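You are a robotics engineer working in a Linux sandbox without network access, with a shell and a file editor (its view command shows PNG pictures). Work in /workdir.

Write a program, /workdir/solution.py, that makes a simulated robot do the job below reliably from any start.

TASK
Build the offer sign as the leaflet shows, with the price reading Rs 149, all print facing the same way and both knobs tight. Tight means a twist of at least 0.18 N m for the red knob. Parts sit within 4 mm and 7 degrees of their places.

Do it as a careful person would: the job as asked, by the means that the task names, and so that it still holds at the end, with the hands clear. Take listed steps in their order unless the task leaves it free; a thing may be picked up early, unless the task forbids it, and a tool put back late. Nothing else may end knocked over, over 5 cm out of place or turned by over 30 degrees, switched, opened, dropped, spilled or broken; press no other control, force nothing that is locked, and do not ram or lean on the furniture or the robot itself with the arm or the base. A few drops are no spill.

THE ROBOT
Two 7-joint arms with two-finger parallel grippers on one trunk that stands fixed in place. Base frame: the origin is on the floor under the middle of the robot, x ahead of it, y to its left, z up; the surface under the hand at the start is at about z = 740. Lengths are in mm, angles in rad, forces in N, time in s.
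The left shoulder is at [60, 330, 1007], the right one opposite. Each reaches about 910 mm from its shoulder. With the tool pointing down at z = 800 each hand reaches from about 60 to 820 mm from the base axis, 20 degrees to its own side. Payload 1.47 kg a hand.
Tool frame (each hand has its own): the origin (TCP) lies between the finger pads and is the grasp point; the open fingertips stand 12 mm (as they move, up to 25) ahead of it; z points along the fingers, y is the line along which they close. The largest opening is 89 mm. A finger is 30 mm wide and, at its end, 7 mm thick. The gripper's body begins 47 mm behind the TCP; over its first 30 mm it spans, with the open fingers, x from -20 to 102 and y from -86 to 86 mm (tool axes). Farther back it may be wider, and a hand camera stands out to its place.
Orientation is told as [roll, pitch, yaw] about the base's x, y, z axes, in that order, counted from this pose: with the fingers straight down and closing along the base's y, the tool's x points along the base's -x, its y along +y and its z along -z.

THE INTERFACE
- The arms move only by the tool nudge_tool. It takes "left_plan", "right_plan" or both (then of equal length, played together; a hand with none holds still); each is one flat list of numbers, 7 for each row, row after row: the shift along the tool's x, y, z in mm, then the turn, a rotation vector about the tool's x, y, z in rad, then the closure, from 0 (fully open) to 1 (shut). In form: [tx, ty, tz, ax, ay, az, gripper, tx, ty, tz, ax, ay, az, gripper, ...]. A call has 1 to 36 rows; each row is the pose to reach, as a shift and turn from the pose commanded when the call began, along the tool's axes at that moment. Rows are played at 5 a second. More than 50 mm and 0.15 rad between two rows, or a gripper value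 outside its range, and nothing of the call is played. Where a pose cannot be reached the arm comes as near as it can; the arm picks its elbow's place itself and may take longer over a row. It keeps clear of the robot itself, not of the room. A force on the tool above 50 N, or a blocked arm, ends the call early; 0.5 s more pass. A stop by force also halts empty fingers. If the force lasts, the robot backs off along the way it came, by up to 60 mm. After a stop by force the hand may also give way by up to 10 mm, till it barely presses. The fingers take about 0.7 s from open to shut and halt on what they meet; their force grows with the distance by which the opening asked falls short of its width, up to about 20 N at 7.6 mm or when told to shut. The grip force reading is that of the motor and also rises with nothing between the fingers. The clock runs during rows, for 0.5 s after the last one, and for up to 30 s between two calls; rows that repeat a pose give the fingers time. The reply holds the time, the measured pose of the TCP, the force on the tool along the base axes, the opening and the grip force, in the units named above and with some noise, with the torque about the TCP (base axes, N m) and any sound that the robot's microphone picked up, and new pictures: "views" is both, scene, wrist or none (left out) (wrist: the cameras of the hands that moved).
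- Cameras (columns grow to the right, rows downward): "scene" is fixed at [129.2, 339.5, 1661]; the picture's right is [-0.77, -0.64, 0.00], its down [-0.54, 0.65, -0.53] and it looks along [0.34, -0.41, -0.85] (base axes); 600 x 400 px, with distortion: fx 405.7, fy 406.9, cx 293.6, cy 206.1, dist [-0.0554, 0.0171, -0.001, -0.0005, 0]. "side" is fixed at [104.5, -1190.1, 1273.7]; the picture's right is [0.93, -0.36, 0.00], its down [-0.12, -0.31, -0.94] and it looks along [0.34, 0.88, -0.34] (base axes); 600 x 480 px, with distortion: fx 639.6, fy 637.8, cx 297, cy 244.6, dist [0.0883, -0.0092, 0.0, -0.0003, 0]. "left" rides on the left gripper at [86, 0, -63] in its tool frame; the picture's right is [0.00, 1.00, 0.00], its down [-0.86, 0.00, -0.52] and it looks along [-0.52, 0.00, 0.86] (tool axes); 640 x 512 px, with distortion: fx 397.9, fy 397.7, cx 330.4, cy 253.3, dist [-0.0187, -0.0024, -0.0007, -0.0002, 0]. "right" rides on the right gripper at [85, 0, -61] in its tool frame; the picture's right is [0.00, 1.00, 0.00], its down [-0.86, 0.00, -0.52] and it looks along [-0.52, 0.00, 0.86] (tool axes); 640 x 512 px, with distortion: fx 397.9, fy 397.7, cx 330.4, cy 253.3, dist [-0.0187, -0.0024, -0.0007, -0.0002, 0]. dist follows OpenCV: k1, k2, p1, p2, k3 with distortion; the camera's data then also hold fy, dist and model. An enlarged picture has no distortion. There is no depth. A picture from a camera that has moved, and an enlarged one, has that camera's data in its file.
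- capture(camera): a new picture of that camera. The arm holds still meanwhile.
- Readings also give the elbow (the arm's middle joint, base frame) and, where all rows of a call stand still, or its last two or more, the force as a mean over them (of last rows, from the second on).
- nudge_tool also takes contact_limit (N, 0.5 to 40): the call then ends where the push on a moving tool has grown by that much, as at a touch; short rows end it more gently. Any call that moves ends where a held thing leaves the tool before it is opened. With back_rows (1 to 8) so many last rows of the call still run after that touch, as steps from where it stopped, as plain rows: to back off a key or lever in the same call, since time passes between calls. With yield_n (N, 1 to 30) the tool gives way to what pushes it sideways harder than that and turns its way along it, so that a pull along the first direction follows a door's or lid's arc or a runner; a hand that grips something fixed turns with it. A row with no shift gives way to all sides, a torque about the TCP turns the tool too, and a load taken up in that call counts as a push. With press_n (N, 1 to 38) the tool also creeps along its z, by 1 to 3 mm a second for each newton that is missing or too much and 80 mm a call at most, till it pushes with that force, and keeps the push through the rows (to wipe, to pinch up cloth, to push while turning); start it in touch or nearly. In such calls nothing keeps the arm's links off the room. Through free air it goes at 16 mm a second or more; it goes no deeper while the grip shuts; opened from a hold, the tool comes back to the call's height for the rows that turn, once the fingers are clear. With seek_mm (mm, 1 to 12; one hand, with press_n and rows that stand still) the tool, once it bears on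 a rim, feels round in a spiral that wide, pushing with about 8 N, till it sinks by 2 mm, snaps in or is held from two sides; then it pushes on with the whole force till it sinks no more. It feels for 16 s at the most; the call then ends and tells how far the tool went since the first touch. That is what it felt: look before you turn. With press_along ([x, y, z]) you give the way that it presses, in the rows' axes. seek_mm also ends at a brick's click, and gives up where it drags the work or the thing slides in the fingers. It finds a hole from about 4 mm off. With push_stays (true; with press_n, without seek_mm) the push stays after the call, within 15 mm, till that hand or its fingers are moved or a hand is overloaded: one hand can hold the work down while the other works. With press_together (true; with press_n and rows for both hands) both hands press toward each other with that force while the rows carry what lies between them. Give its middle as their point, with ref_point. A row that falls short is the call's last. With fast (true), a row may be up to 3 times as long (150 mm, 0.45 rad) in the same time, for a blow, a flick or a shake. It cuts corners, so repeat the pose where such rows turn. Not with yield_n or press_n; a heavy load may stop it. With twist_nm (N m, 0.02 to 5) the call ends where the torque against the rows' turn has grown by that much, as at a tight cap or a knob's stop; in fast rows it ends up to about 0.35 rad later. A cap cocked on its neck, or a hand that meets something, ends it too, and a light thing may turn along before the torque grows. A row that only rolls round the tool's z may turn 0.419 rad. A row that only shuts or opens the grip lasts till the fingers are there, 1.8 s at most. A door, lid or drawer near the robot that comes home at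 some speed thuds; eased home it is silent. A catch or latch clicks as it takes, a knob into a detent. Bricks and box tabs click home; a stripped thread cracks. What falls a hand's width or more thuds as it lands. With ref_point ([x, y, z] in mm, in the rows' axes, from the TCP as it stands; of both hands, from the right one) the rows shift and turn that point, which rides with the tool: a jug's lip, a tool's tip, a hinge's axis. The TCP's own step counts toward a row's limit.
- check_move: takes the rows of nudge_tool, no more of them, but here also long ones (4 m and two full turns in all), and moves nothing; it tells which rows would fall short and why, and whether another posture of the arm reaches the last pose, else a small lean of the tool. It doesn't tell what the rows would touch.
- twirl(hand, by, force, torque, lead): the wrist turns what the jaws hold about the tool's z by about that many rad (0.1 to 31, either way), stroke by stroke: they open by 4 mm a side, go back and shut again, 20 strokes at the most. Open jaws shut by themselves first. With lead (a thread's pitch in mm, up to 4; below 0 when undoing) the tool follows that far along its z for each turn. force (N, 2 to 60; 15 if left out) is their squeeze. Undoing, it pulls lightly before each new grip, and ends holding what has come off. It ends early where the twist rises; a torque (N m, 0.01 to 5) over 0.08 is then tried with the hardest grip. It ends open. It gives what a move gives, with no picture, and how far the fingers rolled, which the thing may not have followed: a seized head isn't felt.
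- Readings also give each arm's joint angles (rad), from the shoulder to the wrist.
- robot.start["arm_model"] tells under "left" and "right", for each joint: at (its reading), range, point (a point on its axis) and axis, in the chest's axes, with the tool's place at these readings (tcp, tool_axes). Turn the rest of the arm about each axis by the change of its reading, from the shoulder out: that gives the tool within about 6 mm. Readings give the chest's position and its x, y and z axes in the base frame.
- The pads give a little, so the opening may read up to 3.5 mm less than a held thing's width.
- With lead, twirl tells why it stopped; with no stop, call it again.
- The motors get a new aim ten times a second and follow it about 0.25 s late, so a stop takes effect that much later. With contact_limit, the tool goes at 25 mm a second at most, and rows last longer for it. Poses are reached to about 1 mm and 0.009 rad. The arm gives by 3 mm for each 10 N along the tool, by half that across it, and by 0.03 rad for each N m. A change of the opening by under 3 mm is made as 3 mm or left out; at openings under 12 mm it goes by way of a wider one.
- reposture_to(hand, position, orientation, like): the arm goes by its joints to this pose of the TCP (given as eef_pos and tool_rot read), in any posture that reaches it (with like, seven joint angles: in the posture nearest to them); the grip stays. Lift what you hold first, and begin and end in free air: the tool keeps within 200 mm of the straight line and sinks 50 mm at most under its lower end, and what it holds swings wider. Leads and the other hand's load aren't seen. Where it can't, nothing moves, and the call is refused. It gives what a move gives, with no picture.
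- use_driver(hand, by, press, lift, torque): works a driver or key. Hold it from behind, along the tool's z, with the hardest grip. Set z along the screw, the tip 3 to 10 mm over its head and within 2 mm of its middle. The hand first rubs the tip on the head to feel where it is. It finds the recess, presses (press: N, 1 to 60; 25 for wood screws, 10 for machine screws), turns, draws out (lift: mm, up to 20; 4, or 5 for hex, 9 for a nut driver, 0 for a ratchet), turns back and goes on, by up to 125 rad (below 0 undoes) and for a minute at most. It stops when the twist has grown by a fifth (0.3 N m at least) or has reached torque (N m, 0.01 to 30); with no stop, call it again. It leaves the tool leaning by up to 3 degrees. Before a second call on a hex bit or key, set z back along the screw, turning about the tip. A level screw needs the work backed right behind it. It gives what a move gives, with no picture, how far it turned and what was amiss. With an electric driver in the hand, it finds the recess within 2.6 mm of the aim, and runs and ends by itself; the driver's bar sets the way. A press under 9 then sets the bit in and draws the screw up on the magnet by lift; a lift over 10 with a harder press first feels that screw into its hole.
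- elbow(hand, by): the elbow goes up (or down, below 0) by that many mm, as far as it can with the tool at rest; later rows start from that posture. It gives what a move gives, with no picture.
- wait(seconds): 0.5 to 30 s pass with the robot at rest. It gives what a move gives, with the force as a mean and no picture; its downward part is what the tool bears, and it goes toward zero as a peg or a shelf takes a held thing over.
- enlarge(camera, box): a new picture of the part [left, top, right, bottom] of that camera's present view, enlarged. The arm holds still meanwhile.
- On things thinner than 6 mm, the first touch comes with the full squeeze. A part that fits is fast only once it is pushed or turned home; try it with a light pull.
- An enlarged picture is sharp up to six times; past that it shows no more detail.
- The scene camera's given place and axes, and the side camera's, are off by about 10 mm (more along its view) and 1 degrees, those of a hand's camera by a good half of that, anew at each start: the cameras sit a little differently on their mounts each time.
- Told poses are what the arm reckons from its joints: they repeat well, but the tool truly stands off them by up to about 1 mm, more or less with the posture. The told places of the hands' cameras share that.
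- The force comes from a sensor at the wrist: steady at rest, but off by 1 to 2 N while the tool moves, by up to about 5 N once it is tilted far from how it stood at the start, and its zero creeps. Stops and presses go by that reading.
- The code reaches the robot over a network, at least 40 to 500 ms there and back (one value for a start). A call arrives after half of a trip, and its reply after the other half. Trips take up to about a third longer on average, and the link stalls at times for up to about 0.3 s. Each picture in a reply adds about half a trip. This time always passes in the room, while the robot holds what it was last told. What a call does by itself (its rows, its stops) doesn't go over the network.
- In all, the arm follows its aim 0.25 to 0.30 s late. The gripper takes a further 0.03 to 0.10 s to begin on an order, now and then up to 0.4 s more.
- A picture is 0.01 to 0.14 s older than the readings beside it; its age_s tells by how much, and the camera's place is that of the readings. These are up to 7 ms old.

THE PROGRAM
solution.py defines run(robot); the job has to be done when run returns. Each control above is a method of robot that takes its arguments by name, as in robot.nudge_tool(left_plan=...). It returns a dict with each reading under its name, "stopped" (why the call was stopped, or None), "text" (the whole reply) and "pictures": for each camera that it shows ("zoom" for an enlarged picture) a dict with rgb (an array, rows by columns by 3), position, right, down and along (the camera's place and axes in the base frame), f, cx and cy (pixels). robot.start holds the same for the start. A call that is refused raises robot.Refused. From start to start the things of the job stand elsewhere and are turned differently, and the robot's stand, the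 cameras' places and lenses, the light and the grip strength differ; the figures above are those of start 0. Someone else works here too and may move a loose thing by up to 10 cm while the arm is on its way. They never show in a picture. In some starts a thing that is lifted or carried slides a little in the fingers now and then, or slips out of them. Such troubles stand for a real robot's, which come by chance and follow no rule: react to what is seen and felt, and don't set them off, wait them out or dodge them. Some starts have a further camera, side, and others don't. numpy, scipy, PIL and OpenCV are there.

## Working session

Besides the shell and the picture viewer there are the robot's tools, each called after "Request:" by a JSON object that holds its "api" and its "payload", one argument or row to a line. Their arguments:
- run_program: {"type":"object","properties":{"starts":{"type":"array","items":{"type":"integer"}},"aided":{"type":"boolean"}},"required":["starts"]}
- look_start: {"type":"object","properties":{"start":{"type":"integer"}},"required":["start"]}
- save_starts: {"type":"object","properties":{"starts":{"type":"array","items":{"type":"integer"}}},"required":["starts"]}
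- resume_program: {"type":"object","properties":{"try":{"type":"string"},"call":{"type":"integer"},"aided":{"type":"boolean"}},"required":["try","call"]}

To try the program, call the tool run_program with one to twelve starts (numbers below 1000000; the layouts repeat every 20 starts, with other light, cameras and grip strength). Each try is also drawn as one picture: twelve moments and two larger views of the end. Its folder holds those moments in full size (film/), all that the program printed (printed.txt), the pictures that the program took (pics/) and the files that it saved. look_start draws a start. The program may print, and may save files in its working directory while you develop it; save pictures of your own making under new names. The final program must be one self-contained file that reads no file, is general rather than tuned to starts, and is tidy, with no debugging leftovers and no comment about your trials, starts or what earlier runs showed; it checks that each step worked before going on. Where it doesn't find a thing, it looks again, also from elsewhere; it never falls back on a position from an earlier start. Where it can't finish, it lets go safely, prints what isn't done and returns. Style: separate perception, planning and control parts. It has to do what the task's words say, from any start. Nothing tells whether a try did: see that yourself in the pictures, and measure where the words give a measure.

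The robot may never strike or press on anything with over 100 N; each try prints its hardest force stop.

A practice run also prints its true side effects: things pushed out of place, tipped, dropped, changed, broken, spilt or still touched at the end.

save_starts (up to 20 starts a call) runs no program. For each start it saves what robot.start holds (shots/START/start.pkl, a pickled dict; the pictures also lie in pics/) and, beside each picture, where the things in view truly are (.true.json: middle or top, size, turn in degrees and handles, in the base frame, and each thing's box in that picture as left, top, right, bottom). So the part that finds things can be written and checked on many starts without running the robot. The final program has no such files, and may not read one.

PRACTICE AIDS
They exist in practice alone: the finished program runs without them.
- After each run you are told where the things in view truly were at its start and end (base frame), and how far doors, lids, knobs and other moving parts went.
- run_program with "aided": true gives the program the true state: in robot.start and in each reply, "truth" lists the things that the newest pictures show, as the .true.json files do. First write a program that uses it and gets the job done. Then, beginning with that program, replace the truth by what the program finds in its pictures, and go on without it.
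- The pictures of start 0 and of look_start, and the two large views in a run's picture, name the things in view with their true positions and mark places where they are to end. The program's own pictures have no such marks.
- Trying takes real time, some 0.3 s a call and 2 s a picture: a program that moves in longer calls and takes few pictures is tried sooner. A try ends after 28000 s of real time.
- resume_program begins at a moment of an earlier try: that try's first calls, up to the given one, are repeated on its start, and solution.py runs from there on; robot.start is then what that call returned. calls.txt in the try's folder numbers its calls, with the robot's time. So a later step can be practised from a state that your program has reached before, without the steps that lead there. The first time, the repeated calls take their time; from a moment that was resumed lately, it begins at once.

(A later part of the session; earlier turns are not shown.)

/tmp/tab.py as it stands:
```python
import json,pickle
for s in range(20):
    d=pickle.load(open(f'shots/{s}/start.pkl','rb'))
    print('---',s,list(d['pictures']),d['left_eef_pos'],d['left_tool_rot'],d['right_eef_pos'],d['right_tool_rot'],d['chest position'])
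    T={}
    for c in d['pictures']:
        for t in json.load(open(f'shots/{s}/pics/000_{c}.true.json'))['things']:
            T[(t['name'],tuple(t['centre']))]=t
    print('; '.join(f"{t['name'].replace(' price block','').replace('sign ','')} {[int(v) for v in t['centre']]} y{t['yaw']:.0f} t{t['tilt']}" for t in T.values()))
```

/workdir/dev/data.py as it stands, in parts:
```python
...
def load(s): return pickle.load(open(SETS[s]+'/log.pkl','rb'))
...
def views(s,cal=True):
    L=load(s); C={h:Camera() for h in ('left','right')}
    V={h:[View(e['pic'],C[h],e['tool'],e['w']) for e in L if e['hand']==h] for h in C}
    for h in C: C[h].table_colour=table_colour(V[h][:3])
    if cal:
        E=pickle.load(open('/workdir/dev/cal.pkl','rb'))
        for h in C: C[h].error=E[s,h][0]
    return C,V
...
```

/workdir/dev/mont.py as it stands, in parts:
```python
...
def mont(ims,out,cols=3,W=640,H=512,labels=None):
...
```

```bash
cd /workdir; ls; ls src dev; wc -l src/* dev/*.py; cat src/a_geom.py
```

```text
dev
pics
runs
shots
solution.py
src
start0
dev:
__pycache__
cal.pkl
data.py
fit0.py
lib0.py
lib1.py
m2.py
m3.py
meas1.py
meas2.py
meas3.py
meas4.py
meas5.py
mont.py
survey.py
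t_cal.py

src:
__pycache__
a_geom.py
b_parts.py
c_vision.py
      0 src/__pycache__
    173 src/a_geom.py
    128 src/b_parts.py
    366 src/c_vision.py
     27 dev/data.py
    122 dev/fit0.py
     51 dev/lib0.py
     37 dev/lib1.py
      7 dev/m2.py
      5 dev/m3.py
     25 dev/meas1.py
      9 dev/meas2.py
     12 dev/meas3.py
     19 dev/meas4.py
     21 dev/meas5.py
     17 dev/mont.py
     51 dev/survey.py
     10 dev/t_cal.py
   1080 total
import itertools
from dataclasses import dataclass, field

import cv2
import numpy as np
from scipy.linalg import expm
from scipy.ndimage import gaussian_filter1d
from scipy.optimize import least_squares
from scipy.spatial.transform import Rotation

# =============================================================================
# Geometry
# =============================================================================

EX, EY, EZ = np.eye(3)
TOOL_DOWN = np.diag([-1.0, 1.0, -1.0])


def unit(v):
    v = np.asarray(v, float)
    return v / np.maximum(np.linalg.norm(v, axis=-1, keepdims=True), 1e-12)


def turn(axis, degrees):
    return Rotation.from_rotvec(unit(axis) * np.radians(degrees)).as_matrix()


def pose(position=(0, 0, 0), rotation=np.eye(3)):
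    T = np.eye(4)
    T[:3, :3], T[:3, 3] = rotation, position
    return T


def inverse(T):
    return pose(-T[:3, :3].T @ T[:3, 3], T[:3, :3].T)


def apply(T, points):
    return np.asarray(points, float) @ T[:3, :3].T + T[:3, 3]


def shifted(T, by):
    return pose(T[:3, 3] + by, T[:3, :3])


def raised(T, height):
    return shifted(T, height * EZ)


def stepped(T, step):
    """T after a small shift and a turn about its own origin, both in its parent's axes."""
    return pose(T[:3, 3] + step[:3], Rotation.from_rotvec(step[3:]).as_matrix() @ T[:3, :3])


def difference(T, reference):
    """The step that takes reference to T."""
    spin = Rotation.from_matrix(T[:3, :3] @ reference[:3, :3].T).as_rotvec()
    return np.r_[T[:3, 3] - reference[:3, 3], spin]


def twisted(T, twist):
    """T after a screw motion that is given about the base frame's origin."""
    generator = np.zeros((4, 4))
    generator[:3, :3], generator[:3, 3] = np.cross(np.eye(3), twist[3:]), twist[:3]
    return expm(generator) @ T


def spread(frame, shifts, turns):
    """Six twists that span an uncertainty of so many mm and degrees along a frame's axes."""
    axes, sizes = frame[:3, :3], np.r_[np.ones(3) * shifts, np.ones(3) * np.radians(turns)]
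    return np.block([[axes, np.cross(frame[:3, 3], axes.T).T], [np.zeros((3, 3)), axes]]) * sizes


def gap(A, B):
    """Distance in mm and angle in degrees between two poses."""
    step = difference(A, B)
    return np.linalg.norm(step[:3]), np.degrees(np.linalg.norm(step[3:]))


def heading(vector):
    return np.degrees(np.arctan2(vector[1], vector[0]))


def lean(T):
    """Angle in degrees between a pose's z axis and the vertical."""
    return np.degrees(np.arccos(np.clip(T[2, 2], -1, 1)))


def wrap(degrees):
    return (degrees + 180) % 360 - 180


class Shape:
    """A rigid thing as boxes that hide and collide, and edges that show in pictures."""

    def __init__(self, tone, symmetry=1):
        self.tone, self.symmetry = tone, symmetry
        self.boxes = np.zeros((0, 2, 3))
        self.edges = np.zeros((0, 14))

    def edge(self, a, b, normal, other=None, radius=0.0, dark=0):
        """An edge between two faces; dark tells that its left side is the darker one."""
        a, b = np.asarray(a, float), np.asarray(b, float)
        count = max(1, int(round(np.linalg.norm(b - a))))
        points = a + (np.arange(count)[:, None] + 0.5) / count * (b - a)
        rest = np.r_[unit(b - a), normal, normal if other is None else other, radius, dark]
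        self.edges = np.vstack([self.edges, np.c_[points, np.tile(rest, (count, 1))]])

    def solid(self, low, high):
        self.boxes = np.concatenate([self.boxes, [[low, high]]])

    def box(self, low, high, radius=0.0):
        """A solid box with its twelve, possibly rounded, edges."""
        self.solid(low, high)
        ends = np.array([low, high], float) + [[radius], [-radius]]
        for k, i, j in ((0, 1, 2), (1, 2, 0), (2, 0, 1)):
            for side_i, side_j in itertools.product((0, 1), repeat=2):
                a, b = ends.copy()
                a[i] = b[i] = ends[side_i, i]
                a[j] = b[j] = ends[side_j, j]
                self.edge(a, b, np.eye(3)[i] * (2 * side_i - 1), np.eye(3)[j] * (2 * side_j - 1), radius)

    def block(self, length, width, bottom, top, radius=0.0, x=0.0):
        self.box((x - length / 2, -width / 2, bottom), (x + length / 2, width / 2, top), radius)

    def outline(self, corners, normal, dark=0):
        """A closed line on a face, counterclockwise; dark is 1 round a dark patch, -1 round a light one."""
        for a, b in zip(corners, np.roll(corners, -1, axis=0)):
            self.edge(a, b, normal, dark=dark)

    def rectangle(self, x, y, z, length, width, up=1, dark=0):
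        corners = [(x + i * length / 2, y + j * width / 2, z) for i, j in ((-1, -1), (1, -1), (1, 1), (-1, 1))]
        self.outline(corners[::up], up * EZ, dark)

    def circle(self, x, z, radius, up=1, dark=0):
        angles = np.linspace(0, 2 * np.pi, 24, endpoint=False)[::up]
        self.outline([(x + radius * np.cos(a), radius * np.sin(a), z) for a in angles], up * EZ, dark)

    def prism(self, sides, radius, bottom, top):
        """An upright regular prism with a corner on the x axis."""
        rays = [turn(EZ, 180 * k / sides) @ EX for k in range(2 * sides + 1)]
        for k in range(0, 2 * sides, 2):
            a, b, face = radius * rays[k], radius * rays[k + 2], rays[k + 1]
            self.edge(a + top * EZ, b + top * EZ, face, EZ)
            self.edge(a + bottom * EZ, b + bottom * EZ, face, -EZ)
            self.edge(a + bottom * EZ, a + top * EZ, face, turn(EZ, -360 / sides) @ face)

    def rod(self, radius, bottom, top):
        """The two flanks of an upright cylinder."""
        for normal in (EX, EY, -EX, -EY):
            self.edge(bottom * EZ, top * EZ, normal, np.cross(EZ, normal), -radius)

    @property
    def corners(self):
        return box_corners(self.boxes).reshape(-1, 3)

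    @property
    def middle(self):
        return (self.boxes.min(axis=(0, 1)) + self.boxes.max(axis=(0, 1))) / 2


def box_corners(boxes):
    return boxes[:, np.array(list(itertools.product((0, 1), repeat=3))), [0, 1, 2]]


def hidden(points, eye, boxes, shrink):
    """Which of the points the boxes hide from the eye."""
    low, high = boxes[:, 0] + shrink, boxes[:, 1] - shrink
    rays = points - eye
    slope = 1 / np.where(np.abs(rays) < 1e-9, 1e-9, rays)[:, None]
    near, far = (low - eye) * slope, (high - eye) * slope
    enter, leave = np.minimum(near, far).max(axis=2), np.maximum(near, far).min(axis=2)
    return ((enter < leave) & (enter < 1) & (leave > 0)).any(axis=1)wc: src/__pycache__: Is a directory
```

```bash
cd /workdir; cat src/b_parts.py; cat src/c_vision.py
```

```text
from a_geom import *

# =============================================================================
# The parts. Each has its origin under its middle, z up and its print toward -y.
# =============================================================================

TABLE = 740.0
SPAN = 100.0
PLATE_TOP, SOCKET_TOP, COLLAR_TOP, SHOULDER, RAIL_TOP, STUD_TOP, RIDGE_TOP = 12, 34, 66.6, 147, 157, 168, 173
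BLOCK_WIDTHS = {"Rs": 44, "1": 30, "4": 38, "9": 39, "5": 40, "7": 37}
POCKETS = {"Rs": -59.7, "1": -18.6, "4": 19.4, "9": 61.9}
LABEL_Y = -36.1


def foot_shape():
    shape = Shape("dark")
    shape.block(250, 100, 0, PLATE_TOP, radius=3)
    for x in (-SPAN, SPAN):
        shape.block(22.8, 22.8, PLATE_TOP, SOCKET_TOP, radius=0.4, x=x)
        shape.rectangle(x, 0, SOCKET_TOP, 16.5, 16.5)
    shape.rectangle(0, LABEL_Y, PLATE_TOP + 0.6, 131, 19.1, dark=-1)
    return shape


def post_shape():
    shape = Shape(None, symmetry=4)
    shape.block(11.9, 11.9, 0, 135, radius=0.5)
    shape.block(20.8, 20.8, 49.4, 54.6, radius=0.4)
    shape.solid((-2.2, -2.2, 135), (2.2, 2.2, 155))
    shape.rod(3, 136, 154)
    shape.circle(0, 156, 2)
    return shape


def price_rail_shape():
    shape = Shape("red")
    shape.block(226, 25.9, 0, 16, radius=0.5)
    for x in (-SPAN, SPAN):
        shape.rectangle(x, 0, 16, 15, 15)
        shape.rectangle(x, 0, 0, 15, 15, up=-1)
    for x in POCKETS.values():
        shape.rectangle(x, 0, 16, 21.5, 11.5)
    return shape


def top_rail_shape():
    shape = Shape("dark", symmetry=2)
    shape.block(226, 26, 0, 9.8, radius=0.5)
    shape.block(161, 10, 9.8, 26, radius=0.3)
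    shape.rectangle(0, 0, 26, 156, 4.5)
    for x in (-SPAN, SPAN):
        shape.circle(x, 9.8, 3.5)
    return shape


def block_shape(width):
    shape = Shape("white")
    shape.block(width, 19.9, 10, 66, radius=0.8)
    shape.block(20, 10, 0, 10, radius=0.5)
    return shape


def knob_shape():
    shape = Shape("red", symmetry=10)
    shape.prism(10, 14.06, 5, 16)
    shape.circle(0, 16, 3.3)
    shape.rod(7.8, 0, 5)
    for half in ((13.2, 4.3), (11.0, 8.2), (4.3, 13.2)):
        shape.solid((-half[0], -half[1], 5), (*half, 16))
    shape.solid((-5.5, -5.5, 0), (5.5, 5.5, 5))
    return shape


def poster_shape():
    shape = Shape(None)
    shape.block(150, 1.2, 0, 70)
    return shape


def plain_shape(length, width, height):
    shape = Shape(None)
    shape.solid((-length / 2, -width / 2, 0), (length / 2, width / 2, height))
    return shape


SHAPES = {"foot": foot_shape(), "post": post_shape(), "price rail": price_rail_shape(),
          "top rail": top_rail_shape(), "knob": knob_shape(), "poster": poster_shape(),
          "block": block_shape(38), **{text: block_shape(width) for text, width in BLOCK_WIDTHS.items()}}


@dataclass(eq=False)
class Body:
    """A thing in the room, and the pictures that it was last seen in."""
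    kind: str
    pose: np.ndarray
    shape: Shape = None
    views: list = field(default_factory=list)
    support: float = 0.0

    def __post_init__(self):
        self.shape = self.shape or SHAPES[self.kind]

    @property
    def middle(self):
        return apply(self.pose, self.shape.middle)


def fingertip(opening):
    """How far the fingertips stand ahead of the TCP."""
    return np.sqrt(55 ** 2 - (opening / 2 - 9) ** 2) - 29.7


def finger_boxes(opening):
    """Both fingers with their links and the palm, in the tool frame."""
    half, tip = opening / 2, fingertip(opening)
    finger = np.array([[(-16, half, tip - 42), (16, half + 7, tip)],
                       [(-9, half + 7, tip - 42), (9, half + 14, tip - 6)],
                       [(-14, half + 1, tip - 62), (14, half + 22, tip - 42)],
                       [(-14, 0.6 * half, tip - 95), (14, 0.74 * half + 53.5, tip - 52)]])
    mirrored = np.sort(finger * (1, -1, 1), axis=1)
    return np.concatenate([finger, mirrored, [[(-22, -54, -80), (22, 54, -47)]]])


def hand_boxes(opening):
    """The whole hand with its wrist and camera, in the tool frame."""
    rest = [[(-38, -54, -150), (38, 54, -80)], [(-45, -45, -290), (45, 45, -150)],
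            [(70, -15, -94), (108, 15, -56)], [(30, -7, -130), (80, 7, -80)], [(-60, -20, -116), (-30, 20, -74)]]
    return np.concatenate([finger_boxes(opening), rest])
from b_parts import *

# =============================================================================
# Perception: pictures
# =============================================================================


def ramp(values, low, high):
    return np.clip((values - low) / (high - low), 0, 1)


class Camera:
    """A hand's camera: how far it sits off its told place, and the colour in which it shows the table."""

    def __init__(self):
        self.error = np.eye(4)
        self.table_colour = None


class View:
    """One picture, without distortion, and what rode on the hand when it was taken."""

    def __init__(self, picture, camera, tool, opening, load=None):
        self.camera, self.tool, self.opening, self.load = camera, tool, opening, load
        self.focal, self.centre = picture["f"], np.array([picture["cx"], picture["cy"]])
        rgb = np.ascontiguousarray(picture["rgb"])
        if "dist" in picture:
            lens = np.array([[self.focal, 0, picture["cx"]], [0, picture["fy"], picture["cy"]], [0, 0, 1]])
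            ideal = lens.copy()
            ideal[1, 1] = self.focal
            rgb = cv2.undistort(rgb, lens, np.array(picture["dist"], float), None, ideal)
        self.image = cv2.GaussianBlur(rgb.astype(np.float32), (0, 0), 0.8)
        axes = Rotation.from_matrix(np.c_[picture["right"], picture["down"], picture["along"]])
        self.told = pose(picture["position"], axes.as_matrix())
        self.tones = {}

    @property
    def pose(self):
        return self.told @ self.camera.error

    def project(self, points):
        """Pixels of base-frame points, and whether each lies in the picture."""
        local = apply(inverse(self.pose), points)
        pixels = self.centre + self.focal * local[..., :2] / np.maximum(local[..., 2:], 1)
        inside = (pixels > 4) & (pixels < np.array(self.image.shape[1::-1]) - 5)
        return pixels, inside.all(axis=-1) & (local[..., 2] > 30)

    def hides(self, points, others=(), target=None):
        """Which base-frame points lie behind the fingers, what they hold, or other bodies."""
        screens = [(self.tool, finger_boxes(self.opening))]
        screens += [(body.pose, body.shape.boxes) for body in others if body is not target]
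        if self.load and self.load[0] is not target:
            screens.append((self.load[1], self.load[0].shape.boxes))
        eye, result = self.pose[:3, 3], np.zeros(len(points), bool)
        for T, boxes in screens:
            back = inverse(T)
            result |= hidden(apply(back, points), apply(back, eye), boxes, -0.8)
        return result

    def clear(self):
        """The part of the picture that the fingers leave free."""
        if "clear" not in self.tones:
            mask = np.ones(self.image.shape[:2], np.float32)
            for T, boxes in [(self.tool, finger_boxes(self.opening))] + (
                    [(self.load[1], self.load[0].shape.boxes)] if self.load else []):
                for corners in box_corners(boxes + [[-2], [2]]):
                    pixels = np.clip(self.project(apply(T, corners))[0], -3e3, 3e3)
                    cv2.fillConvexPoly(mask, cv2.convexHull(pixels.astype(np.int32)), 0)
            self.tones["clear"] = mask
        return self.tones["clear"]

    def tone(self, name):
        """How much each pixel looks like a material, from 0 to 1."""
        if name not in self.tones:
            self.tones[name] = tone_map(self.image, self.camera.table_colour, name).astype(np.float32)
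        return self.tones[name]


def sample(image, pixels):
    pixels = pixels.astype(np.float32)
    return cv2.remap(image, pixels[..., 0], pixels[..., 1], cv2.INTER_LINEAR, borderMode=cv2.BORDER_REPLICATE)


def chroma(colours):
    """Greenness, warmth and brightness, all as logarithms."""
    red, green, blue = np.moveaxis(np.log(colours + 12), -1, 0)
    return green - (red + blue) / 2, red - blue, (red + green + blue) / 3


def table_colour(views):
    """The commonest colour among the greenish greys of some pictures."""
    colours = np.concatenate([view.image[::6, ::6][view.clear()[::6, ::6] > 0] for view in views])
    green, warm, bright = chroma(colours)
    plain = (np.abs(warm + 0.1) < 0.4) & (bright > np.log(55))
    return np.median(colours[plain & (green > np.percentile(green[plain], 50))], axis=0)


def tone_map(image, table, name):
    green, warm, bright = (value - reference for value, reference in zip(chroma(image), chroma(table)))
    if name == "yellow":
        return ramp(green, 0.15, 0.3) * ramp(warm, 0.5, 0.9)
    if name == "red":
        return ramp(-green, 0.2, 0.32) * ramp(warm, 0.45, 0.7)
    if name == "wood":
        return ramp(warm, 0.4, 0.55) * ramp(-np.abs(green + 0.05), -0.2, -0.12)
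    plain = ramp(-warm, -0.55, -0.4)
    grey = ramp(-green, 0.035, 0.075)
    if name == "table":
        return plain * (1 - grey) * ramp(bright, -0.9, -0.65) * ramp(-green, -0.2, -0.1)
    if name == "dark":
        return plain * np.maximum(grey * ramp(-bright, 0, 0.25), ramp(-bright, 0.65, 0.9))
    return plain * grey * ramp(bright, -0.3, 0)


# =============================================================================
# Perception: fitting a part's edges to pictures
# =============================================================================


def visible_edges(shape, eye, stride=1):
    """Edge points that an eye in the part's frame sees, their directions, their outward sides,
    and which of them lie on the outline."""
    edges = shape.edges[::stride]
    points, along, first, second, radius = edges[:, :3], edges[:, 3:6], edges[:, 6:9], edges[:, 9:12], edges[:, 12:13]
    rays = unit(points - eye)
    facing = [(normal * rays).sum(axis=1) < -0.02 for normal in (first, second)]
    rim = facing[0] ^ facing[1]
    outward = unit(np.cross(along, rays))
    outward *= np.where((outward * (first + second)).sum(axis=1) < 0, -1, 1)[:, None]
    lift = np.where(rim[:, None], outward, unit(first + second))
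    points = points + np.abs(radius) * lift
    seen = np.where(radius[:, 0] < 0, rim, facing[0] | facing[1])
    seen &= ~hidden(points + (0.3 + 0.5 * np.maximum(radius, 0)) * lift - 0.3 * rays, eye, shape.boxes, 0.1)
    rim &= ~hidden(points + 1.5 * outward + 400 * rays, eye, shape.boxes, 0)
    return points[seen], along[seen], outward[seen], rim[seen]


class Edges:
    """A body's edges as one view should show them, and what the picture holds across each."""

    def __init__(self, view, body, T, others, spacing):
        camera = view.pose
        self.view, self.shape = view, body.shape
        self.scale = view.focal / np.linalg.norm(apply(T, body.shape.middle) - camera[:3, 3])
        stride = int(np.ceil(spacing / self.scale))
        points, along, outward, rim = visible_edges(body.shape, apply(inverse(T), camera[:3, 3]), stride)
        points = apply(T, points)
        pixels, keep = view.project(points)
        keep &= ~view.hides(points, others, body)
        self.pixels, self.rim, points = pixels[keep], rim[keep], points[keep]
        local = apply(inverse(camera), points)
        along, outward = (v[keep] @ T[:3, :3].T @ camera[:3, :3] for v in (along, outward))
        along, outward = (v[:, :2] * local[:, 2:] - local[:, :2] * v[:, 2:] for v in (along, outward))
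        self.normals = unit(along[:, ::-1] * (1, -1))
        self.normals *= np.where((self.normals * outward).sum(axis=1) < 0, -1, 1)[:, None]
        pull = np.c_[self.normals, -(self.normals * local[:, :2]).sum(axis=1) / local[:, 2]]
        pull = (view.focal / local[:, 2:] * pull) @ camera[:3, :3].T
        self.slopes = np.c_[pull, np.cross(points, pull)]

    def __len__(self):
        return len(self.pixels)

    def across(self, image, reach):
        lines = self.pixels[:, None] + np.arange(-reach, reach + 1)[:, None] * self.normals[:, None]
        along = 1.5 * self.normals[:, None, ::-1] * (1, -1)
        return sum(sample(image, lines + k * along) for k in (-1, 0, 1)) / 3

    def steps(self, reach):
        """The picture's slope across each edge, and the strength of its peaks from 0 to 1."""
        colours = self.across(self.view.image, reach + 1)
        slope = np.linalg.norm(colours[:, 2:] - colours[:, :-2], axis=2)
        contrast = slope / (colours[:, 1:-1].mean(axis=2) + 30)
        peaks = np.zeros(slope.shape, bool)
        peaks[:, 1:-1] = (slope[:, 1:-1] >= slope[:, 2:]) & (slope[:, 1:-1] > slope[:, :-2])
        return slope, peaks * contrast ** 2 / (contrast ** 2 + 0.1 ** 2)

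    def nearest(self, reach):
        """The offset in pixels and the strength of the picture's edge next to each point."""
        slope, strength = self.steps(reach + 1)
        offsets, rows = np.arange(-reach - 1, reach + 2), np.arange(len(self))
        best = np.clip((strength * np.exp(-2 * (offsets / reach) ** 2)).argmax(axis=1), 1, 2 * reach + 1)
        before, at, after = (slope[rows, best + k] for k in (-1, 0, 1))
        fraction = np.clip(0.5 * (before - after) / np.minimum(before - 2 * at + after, -1e-6), -0.5, 0.5)
        return offsets[best] + fraction, strength[rows, best]

    def merits(self, reach):
        """A function of blur: how well each point would sit at each offset, by edges and by colour."""
        strength = self.steps(reach)[1] * np.where(self.rim, 1.0, 0.5)[:, None]
        if self.shape.tone:
            drop = -np.gradient(self.across(self.view.tone(self.shape.tone), reach), axis=1)
            strength = 0.6 * strength + 1.5 * self.rim[:, None] * drop

        def blurred(blur):
            table = gaussian_filter1d(strength, blur, axis=1, mode="constant") * 2.5 * blur
            return np.clip(table, -0.5, 1.2 if self.shape.tone else 0.8)
        return blurred


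def search(body, views, freedom, others, start, size, random):
    """The best pose within about `size` times the freedom, by narrowing random trials."""
    T = twisted(body.pose, freedom @ start)
    sets = [edges for edges in (Edges(view, body, T, others, 6) for view in views) if len(edges) > 3]
    if not sets:
        return start
    slopes = [edges.slopes @ freedom for edges in sets]
    reaches = [int(np.clip(2.5 * size * np.linalg.norm(slope, axis=1).max(), 4, 80)) for slope in slopes]
    merits = [edges.merits(reach) for edges, reach in zip(sets, reaches)]
    trials = size * random.standard_normal((1500, 6))
    for fineness in (7, 12, 20, 32):
        trials[0] = 0
        total = -0.004 * sum(map(len, sets)) * ((start + trials) ** 2).sum(axis=1)
        for slope, reach, merit in zip(slopes, reaches, merits):
            columns = np.clip(slope @ trials.T + reach + 0.5, 0, 2 * reach).astype(np.intp)
            total += np.take_along_axis(merit(max(0.9, reach / fineness)), columns, axis=1).sum(axis=0)
        best = trials[np.argsort(-total)[:30]]
        scatter = (best - best.mean(axis=0)) / np.sqrt(len(best))
        noise = 0.6 * random.standard_normal((900, 30)) @ scatter + 0.03 * size * random.standard_normal((900, 6))
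        trials = np.vstack([best[:1], best, best[np.arange(900) % 30 // 2] + noise])
    return start + best[:3].mean(axis=0)


@dataclass
class Fit:
    """A pose, the share of its edges that each view bears out, and how well each view fixes it."""
    pose: np.ndarray
    supports: list
    counts: list
    information: np.ndarray

    @property
    def support(self):
        return np.dot(self.supports, self.counts) / (sum(self.counts) + 10)


def fit(body, views, freedom, others=(), rounds=(1.0, 0.35)):
    """Fits a body to the views. Each view may be off a little, as the arm's readings are."""
    random, state = np.random.default_rng(0), np.zeros(6)
    for size in rounds:
        state = search(body, views, freedom, others, state, size, random)
    play = spread(pose(body.middle), 0.4, 0.1)
    offsets = np.zeros((len(views), 6))
    for width in (2.0, 1.4, 1.0, 0.8):
        T = twisted(body.pose, freedom @ state)
        normal, right, terms, supports, counts = np.eye(6), -state, [], [], []
        for view, offset in zip(views, offsets):
            edges = Edges(view, body, twisted(T, play @ offset), others, 3)
            tolerance = width * max(1.0, 0.25 * edges.scale)
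            misses, strength = edges.nearest(int(2 * tolerance + 1)) if len(edges) else np.zeros((2, 0))
            weights = 0.3 * strength / (1 + (misses / tolerance) ** 2) ** 2 / tolerance ** 2
            shared, own = edges.slopes @ freedom, edges.slopes @ play
            misses_before = misses + own @ offset
            solver = np.linalg.solve(np.eye(6) + own.T * weights @ own, own.T * weights)
            weighed = shared.T * weights - (shared.T * weights @ own) @ solver
            normal, right = normal + weighed @ shared, right + weighed @ misses_before
            terms.append((solver, misses_before, shared))
            worth = np.where(edges.rim, 1.0, 0.4)
            hits = ramp(strength, 0.15, 0.5) * ramp(-np.abs(misses) / tolerance, -2.0, -1.0)
            supports.append(hits @ worth / max(worth.sum(), 1))
            counts.append(worth.sum())
        step = np.linalg.solve(normal, right)
        offsets = [solver @ (misses - shared @ step) for solver, misses, shared in terms]
        state = state + step
    back = np.linalg.inv(freedom)
    return Fit(twisted(body.pose, freedom @ state), supports, counts, back.T @ (normal - np.eye(6)) @ back)


# =============================================================================
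# Perception: maps of the table
# =============================================================================

CELL = 2.5
MAP_X, MAP_Y = np.arange(200, 960, CELL), np.arange(-680, 680, CELL)
GRID = np.stack(np.meshgrid(MAP_X, MAP_Y, indexing="ij"), axis=-1)


def layer(view, image, height):
    """A picture drawn onto a level plane."""
    corner = np.array([[0, CELL, MAP_X[0]], [CELL, 0, MAP_Y[0]], [0, 0, height], [0, 0, 1]])
    lens = np.array([[view.focal, 0, view.centre[0]], [0, view.focal, view.centre[1]], [0, 0, 1]])
    mapping = lens @ inverse(view.pose)[:3] @ corner
    drawn = cv2.warpPerspective(image, mapping, GRID.shape[1::-1], flags=cv2.INTER_LINEAR | cv2.WARP_INVERSE_MAP)
    ahead = (GRID - view.pose[:2, 3]) @ view.pose[:2, 2] + (height - view.pose[2, 3]) * view.pose[2, 2] > 0
    return drawn * (ahead if drawn.ndim == 2 else ahead[..., None])


def tone_slice(views, tone, height):
    """How much the views agree that a material fills each cell of a level plane."""
    seen = sum(layer(view, view.clear(), height) for view in views)
    votes = sum(layer(view, view.clear() * view.tone(tone), height) for view in views)
    return (votes / (seen + 0.1)) ** 2


def rectangle_kernel(length, width, yaw, border):
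    """Weights that average over a turned rectangle, less its surroundings."""
    reach = int((np.hypot(length, width) / 2 + border) / CELL) + 1
    x, y = np.mgrid[-reach:reach + 1, -reach:reach + 1] * CELL
    c, s = np.cos(np.radians(yaw)), np.sin(np.radians(yaw))
    outside = np.maximum(np.abs(c * x + s * y) - length / 2, np.abs(c * y - s * x) - width / 2)
    inner, outer = ramp(-outside, -1, 1), ramp(outside, 1, 3) * ramp(-outside, -border - 1, -border + 1)
    return (inner / inner.sum() - outer / outer.sum()).astype(np.float32)


def peaks(scores, least, apart, most):
    """The cells of a map's highest peaks."""
    scores, found = scores.copy(), []
    while len(found) < most and scores.max() > least:
        cell = np.unravel_index(scores.argmax(), scores.shape)
        found.append(cell)
        cv2.circle(scores, (int(cell[1]), int(cell[0])), int(apart / CELL), -1, -1)
    return found


def rectangles(plane, length, width, least, most):
    """Places and headings at which a map shows a rectangle."""
    yaws = np.arange(0, 180, 5 if length > 100 else 15)
    scores = np.array([cv2.filter2D(plane, -1, rectangle_kernel(length, width, yaw, 10)) for yaw in yaws])
    cells = peaks(scores.max(axis=0), least, 0.45 * length + 6, most)
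    return [(GRID[cell], yaws[scores[:, cell[0], cell[1]].argmax()]) for cell in cells]


def find_foot(view):
    """The foot in one picture, by its yellow label on the dark plate."""
    dark, best = tone_slice([view], "dark", TABLE + PLATE_TOP), None
    for place, yaw in rectangles(tone_slice([view], "yellow", TABLE + PLATE_TOP), 131, 19, 0.2, 4):
        for angle in (yaw, yaw + 180):
            T = pose((*place, TABLE), turn(EZ, angle)) @ pose((0, -LABEL_Y, 0))
            plate = apply(T, np.mgrid[-100:101:20, -15:41:14, 0:1].reshape(3, -1).T)
            if map_values(dark, plate).mean() > 0.45:
                body = Body("foot", T)
                result = fit(body, [view], spread(pose(body.middle), (6, 6, 12), (1, 1, 3)))
                if result.support > 0.55 and (best is None or result.support > best.support):
                    best = result
    return best


def map_values(plane, points):
    cells = (np.asarray(points)[..., :2] - (MAP_X[0], MAP_Y[0])) / CELL + 0.5
    cells = np.clip(cells, 0, np.array(plane.shape) - 1).astype(int)
    return plane[cells[..., 0], cells[..., 1]]


def calibrate(camera, views):
    """Finds how the camera really sits on the hand from views of the foot, and returns the foot's pose."""
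    sightings = []
    for view in views:
        result = find_foot(view)
        if result:
            frame = spread(result.pose, 1, np.degrees(1))
            doubt = np.linalg.inv(frame.T @ result.information @ frame + np.diag([1e-3] * 3 + [100] * 3))
            doubt += np.diag([0.3] * 3 + [0.001] * 3) ** 2
            sightings.append((view.told, inverse(view.pose) @ result.pose, np.linalg.cholesky(np.linalg.inv(doubt)).T))
    if len(sightings) < 3:
        return None
    places = np.array([(told @ seen)[:3, 3] for told, seen, _ in sightings])
    told, seen, _ = sightings[np.linalg.norm(places - np.median(places, axis=0), axis=1).argmin()]
    guess = pose((*(told @ seen)[:2, 3], TABLE), turn(EZ, heading((told @ seen)[:3, 0])))

    def misfit(x):
        error, foot = stepped(np.eye(4), x[:6]), stepped(guess, x[6:])
        terms = [weight @ difference(inverse(foot) @ told @ error @ seen, np.eye(4)) for told, seen, weight in sightings]
        return np.concatenate([x / ([10] * 3 + [0.02] * 3 + [50, 50, 1, 0.002, 0.002, 0.2]), *terms])

    x = least_squares(misfit, np.zeros(12), loss="soft_l1", f_scale=2, x_scale=([1] * 3 + [0.003] * 3) * 2).x
    camera.error = stepped(np.eye(4), x[:6])
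    camera.report = (len(sightings), np.round(np.linalg.norm(misfit(x)[12:].reshape(-1, 6), axis=1), 1))
    return stepped(guess, x[6:])
```

```bash
cd /workdir; cat dev/survey.py; cat dev/data.py; cat dev/t_cal.py
```

```text
import sys,pickle,time
sys.path.insert(0,'/workdir/src')
from a_geom import *
np.set_printoptions(suppress=True)
CAMP=np.array([86,0,-62.]); CAMA=np.array([-0.517,0,0.856])
def look(target,yaw,elev,dist):
    R=turn(EZ,yaw)@turn(EY,elev-58.9)@TOOL_DOWN
    return pose(np.array(target,float)-R@(CAMP+dist*CAMA),R)
def split(T,S):
    z=T[:3,2]; ax=np.cross(-EZ,z); sw=unit(ax)*np.arctan2(np.linalg.norm(ax),-z[2])
    flat=Rotation.from_rotvec(-sw).as_matrix()@T[:3,:3]
    return sw,(heading(-flat[:,0])-heading(T[:3,3]-247*z-S))%360,heading(-flat[:,0])
def stretch(T,S):
    z=T[:3,2]; v=T[:3,3]-246.7*z-S; return np.linalg.norm(v-76*unit(v-z*(v@z)))
class Arm:
    def __init__(s,robot,h,st):
        s.r=robot;s.h=h;s.st=st;s.S=np.array([60,330 if h=='left' else -330,1007.]);s.aim=s.T();s.g=0.
    def T(s): return pose(s.st[s.h+'_eef_pos'],Rotation.from_euler('xyz',s.st[s.h+'_tool_rot']).as_matrix()@TOOL_DOWN)
    def tw(s): return 180+np.degrees(s.st[s.h+'_joint angles'][6])*(1 if s.h=='left' else -1)
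    def go(s,B,g=None):
        if g is not None: s.g=g
        A=s.aim; s0,t0,y0=split(A,s.S); s1,t1,y1=split(B,s.S); t0=s.tw()+wrap(t0-s.tw())
        dy=t1-t0; dy+=wrap(y1-y0-dy)
        n=int(max(1,np.ceil(np.linalg.norm(B[:3,3]-A[:3,3])/48),np.ceil((np.radians(abs(dy))+np.linalg.norm(s1-s0))/0.145)))
        P=[pose(A[:3,3]+(B[:3,3]-A[:3,3])*k,Rotation.from_rotvec(s0+(s1-s0)*k).as_matrix()@turn(EZ,y0+dy*k)@TOOL_DOWN) for k in np.arange(1,n+1)/n]+[B]
        while P:
            k=min(len(P),18); rows=[]
            for Q in P[:k]: rows+=list(difference(inverse(s.aim)@Q,np.eye(4)))+[s.g]
            r=s.r.nudge_tool(**{s.h+'_plan':[float(v) for v in rows]}); s.st.update(r); s.aim=P[k-1]; P=P[k:]
            if 'out of reach' in r['text']: print([l for l in r['text'].split('\n') if 'reach' in l]); s.aim=s.T()
        e=difference(s.T(),B); s.st.setdefault('J',[]).append((s.h,e,r[s.h+'_joint angles'],t1))
        s.aim=stepped(s.aim,0.4*difference(s.T(),s.aim))
def run(robot):
    st=dict(robot.start); L=[]; arms={h:Arm(robot,h,st) for h in ('left','right')}
    for h,a in arms.items():
        st.update(robot.elbow(hand=h,by=150)); a.aim=a.T()
    def shot(a,tag):
        r=robot.capture(camera=a.h); L.append(dict(tag=tag,hand=a.h,pic=r['pictures'][a.h],tool=a.T(),w=st[a.h+'_gripper_width'],truth=r.get('truth')))
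    def park(a,s): a.go(pose([330,480*s,1080],turn(EZ,90*s)@TOOL_DOWN))
    park(arms['right'],-1)
    for h,s in (('left',1),('right',-1)):
        a=arms[h]
        for tgt,yaw,el,d in (((600,140*s,740),15,62,500),((590,320*s,740),50,62,440),((590,300*s,740),305,62,440)):
            a.go(look(tgt,yaw*s,el,d),g=0.); shot(a,'survey')
        t=[t for e in L for t in e['truth'] if t['name']=='sign foot'][0]; c=t['centre'][:2]+[750]
        for yaw,el,d,g in ((275,70,310,0.),(20,50,330,0.),(75,75,300,0.)):
            T=look(c,yaw*s,el,d)
            while stretch(T,a.S)>625: T=shifted(T,5*unit((a.S-T[:3,3])*[1,1,0]))
            a.go(T,g=g); shot(a,'foot')
        park(a,s)
    pickle.dump(L,open('log.pkl','wb')); pickle.dump(st['J'],open('J.pkl','wb'))
import sys,glob,pickle,json
sys.path.insert(0,'/workdir/src'); sys.path.insert(0,'/workdir/dev')
import numpy as np
SETS={int(d.split('start')[1]):d for d in sorted(glob.glob('/workdir/runs/01[89]_start*'))}
def load(s): return pickle.load(open(SETS[s]+'/log.pkl','rb'))
def truth(s):
    T={}
    for f in glob.glob(f'/workdir/shots/{s%20}/pics/*.true.json'):
        for t in json.load(open(f))['things']: T[(t['name'],tuple(t['centre']))]=t
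    return list(T.values())
from c_vision import *
import time
np.set_printoptions(suppress=True,linewidth=170)
def views(s,cal=True):
    L=load(s); C={h:Camera() for h in ('left','right')}
    V={h:[View(e['pic'],C[h],e['tool'],e['w']) for e in L if e['hand']==h] for h in C}
    for h in C: C[h].table_colour=table_colour(V[h][:3])
    if cal:
        E=pickle.load(open('/workdir/dev/cal.pkl','rb'))
        for h in C: C[h].error=E[s,h][0]
    return C,V
def draw(view,bodies,others=(),gamma=0.8):
    im=(255*(view.image/255.)**gamma).astype(np.uint8)
    for b in bodies:
        e=Edges(view,b,b.pose,others,2)
        for p,r in zip(e.pixels,e.rim): im[int(round(p[1])),int(round(p[0]))]=(0,255,255) if r else (255,0,255)
    return im
from data import *
E={}
for s in SETS:
    C,V=views(s,False); t=[x for x in truth(s) if x['name']=='sign foot'][0]
    for h in C:
        t0=time.time(); F=calibrate(C[h],V[h]); E[s,h]=(C[h].error,F)
        if F is None: print(s,h,'none'); continue
        e=difference(C[h].error,np.eye(4))
        print(s,h[0],np.round(C[h].table_colour),np.round(e[:3],1),np.round(e[3:]*1000),'foot',np.round(F[:3,3]-[*t['centre'][:2],740],1),round(wrap(heading(F[:3,0])-t['yaw']),1),*C[h].report,round(time.time()-t0,1))
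pickle.dump(E,open('/workdir/dev/cal.pkl','wb'))
```

```bash
cd /workdir; cat dev/mont.py dev/m2.py dev/m3.py; python -c "
import json
print(json.dumps(json.load(open('shots/0/pics/000_scene.true.json')))[:4500])"; ls runs | tail -20; ls shots/0/pics
```

```text
import sys,pickle,numpy as np
from PIL import Image,ImageDraw
def mont(ims,out,cols=3,W=640,H=512,labels=None):
    rows=(len(ims)+cols-1)//cols
    M=Image.new('RGB',(W*cols,H*rows))
    for i,im in enumerate(ims):
        if not isinstance(im,Image.Image): im=Image.fromarray(np.ascontiguousarray(im))
        im=im.copy(); im.thumbnail((W,H))
        if labels: ImageDraw.Draw(im).text((3,3),str(labels[i]),fill=(255,255,0))
        M.paste(im,((i%cols)*W,(i//cols)*H))
    M.save(out)
def pic(e): return list(e[2]['pictures'].values())[0]
if __name__=='__main__':
    L=pickle.load(open(sys.argv[1],'rb')); tags=sys.argv[2].split(',')
    idx=[i for i,e in enumerate(L) if e[0] in tags]
    rot=len(sys.argv)>4
    mont([pic(L[i])['rgb'][::-1,::-1] if rot else pic(L[i])['rgb'] for i in idx],sys.argv[3],labels=idx)
import sys,pickle,numpy as np
sys.path.insert(0,'/workdir/dev')
from mont import *
L=pickle.load(open(sys.argv[1]+'/log.pkl','rb'))
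ims=[(255*(pic(e)['rgb'][::-1,::-1]/255.)**0.6).astype(np.uint8) for e in L]
W=int(sys.argv[2]) if len(sys.argv)>2 else 400
mont(ims,'/tmp/m.png',cols=int(sys.argv[3]) if len(sys.argv)>3 else 3,W=W,H=W*4//5,labels=list(range(len(ims))))
import sys,pickle,numpy as np
sys.path.insert(0,'/workdir/dev')
from mont import *
L=pickle.load(open(sys.argv[1]+'/log.pkl','rb'))
mont([e['pic']['rgb'][::-1,::-1] for e in L],'/tmp/m.png',cols=3,W=440,H=352,labels=list(range(len(L))))
{"time_s": 0.0, "things": [{"name": "sign foot", "centre": [439.0, -47.0, 757.0], "size": [250.0, 100.0, 34.0], "yaw": -147.0, "tilt": 0, "foot_top_z": [740.0, 774.0], "box": [280, 211, 357, 240]}, {"name": "sign post", "centre": [369.0, 179.0, 824.0], "size": [21.0, 21.0, 156.0], "yaw": -88.0, "tilt": 0, "foot_top_z": [746.0, 902.0], "box": [262, 289, 276, 316]}, {"name": "sign post", "centre": [439.0, 182.0, 824.0], "size": [21.0, 21.0, 156.0], "yaw": -88.0, "tilt": 0, "foot_top_z": [746.0, 902.0], "box": [236, 270, 252, 298]}, {"name": "red price rail", "centre": [536.0, 315.0, 761.0], "size": [226.0, 26.0, 16.0], "yaw": -170.0, "tilt": 2, "foot_top_z": [749.0, 774.0], "box": [135, 284, 220, 342]}, {"name": "rupee price block", "centre": [426.0, -318.0, 781.0], "size": [44.0, 20.0, 66.0], "yaw": -89.0, "tilt": 0, "foot_top_z": [748.0, 814.0], "box": [364, 145, 381, 170]}, {"name": "one price block", "centre": [499.0, -242.0, 781.0], "size": [30.0, 20.0, 66.0], "yaw": -89.0, "tilt": 0, "foot_top_z": [748.0, 814.0]}, {"name": "four price block", "centre": [502.0, -386.0, 781.0], "size": [38.0, 20.0, 66.0], "yaw": -89.0, "tilt": 0, "foot_top_z": [748.0, 814.0], "box": [356, 119, 370, 142]}, {"name": "nine price block", "centre": [424.0, -243.0, 781.0], "size": [39.0, 20.0, 66.0], "yaw": -89.0, "tilt": 0, "foot_top_z":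 [748.0, 814.0], "box": [349, 163, 365, 187]}, {"name": "black top rail", "centre": [436.0, 252.0, 768.0], "size": [226.0, 26.0, 26.0], "yaw": 2.0, "tilt": 0, "foot_top_z": [755.0, 781.0], "box": [188, 286, 270, 354]}, {"name": "offer poster", "centre": [573.0, -313.0, 781.0], "size": [150.0, 1.0, 70.0], "yaw": -89.0, "tilt": 2, "foot_top_z": [746.0, 816.0], "box": [330, 112, 344, 132]}, {"name": "red knob", "centre": [368.0, -276.0, 754.0], "size": [28.0, 27.0, 16.0], "yaw": 91.0, "tilt": 0, "foot_top_z": [746.0, 762.0], "box": [375, 180, 385, 190]}, {"name": "red knob", "centre": [369.0, -356.0, 754.0], "size": [28.0, 27.0, 16.0], "yaw": 91.0, "tilt": 0, "foot_top_z": [746.0, 762.0], "box": [390, 161, 400, 171]}, {"name": "seven price block", "centre": [427.0, -390.0, 781.0], "size": [37.0, 20.0, 66.0], "yaw": -89.0, "tilt": 0, "foot_top_z": [748.0, 814.0], "box": [379, 130, 393, 154]}, {"name": "five price block", "centre": [501.0, -314.0, 781.0], "size": [40.0, 20.0, 66.0], "yaw": -89.0, "tilt": 0, "foot_top_z": [748.0, 814.0], "box": [342, 133, 357, 158]}, {"name": "price block tray", "centre": [466.0, -314.0, 752.0], "size": [220.0, 270.0, 24.0], "yaw": -89.0, "tilt": 0, "foot_top_z": [740.0, 764.0], "box": [329, 118, 417, 210]}, {"name": "sign frame tray", "centre": [435.0, 257.0, 754.0], "size": [220.0, 270.0, 28.0], "yaw": -88.0, "tilt": 0, "foot_top_z": [740.0, 768.0], "box": [152, 256, 287, 390]}]}
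012_start0
013_start0
014_start0
015_start0
016_start0
017_start1
018_start21
018_start22
019_start25
019_start26
019_start27
019_start28
019_start30
019_start31
019_start32
019_start33
019_start34
019_start35
019_start37
019_start39
000_left.json
000_left.png
000_left.true.json
000_right.json
000_right.png
000_right.true.json
000_scene.json
000_scene.png
000_scene.true.json
000_side.json
000_side.png
000_side.true.json
```

View /workdir/start0/pics/000_scene.png

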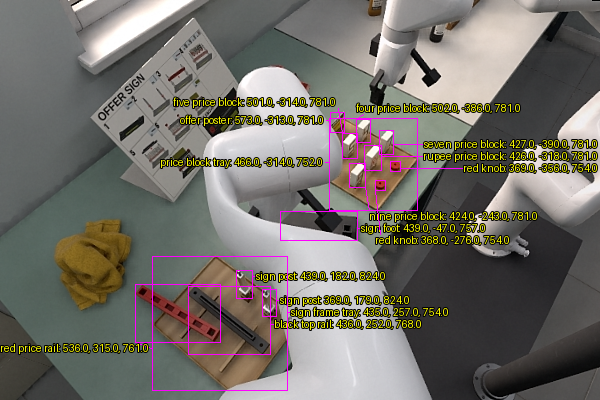

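```bash
cd /workdir/dev; cat > m4.py <<'E'
from data import *
from mont import mont
s=int(sys.argv[1]); C,V=views(s,False)
ims=[(255*(v.image/255.)**0.8).astype(np.uint8)[::-1,::-1] for h in V for v in V[h]]
mont(ims,'/tmp/m.png',cols=4,W=440,H=352,labels=list(range(12)))
E
OMP_NUM_THREADS=1 python m4.py 25; python /tmp/tab.py 2>/dev/null | head -30
```

```text
(no output)
```

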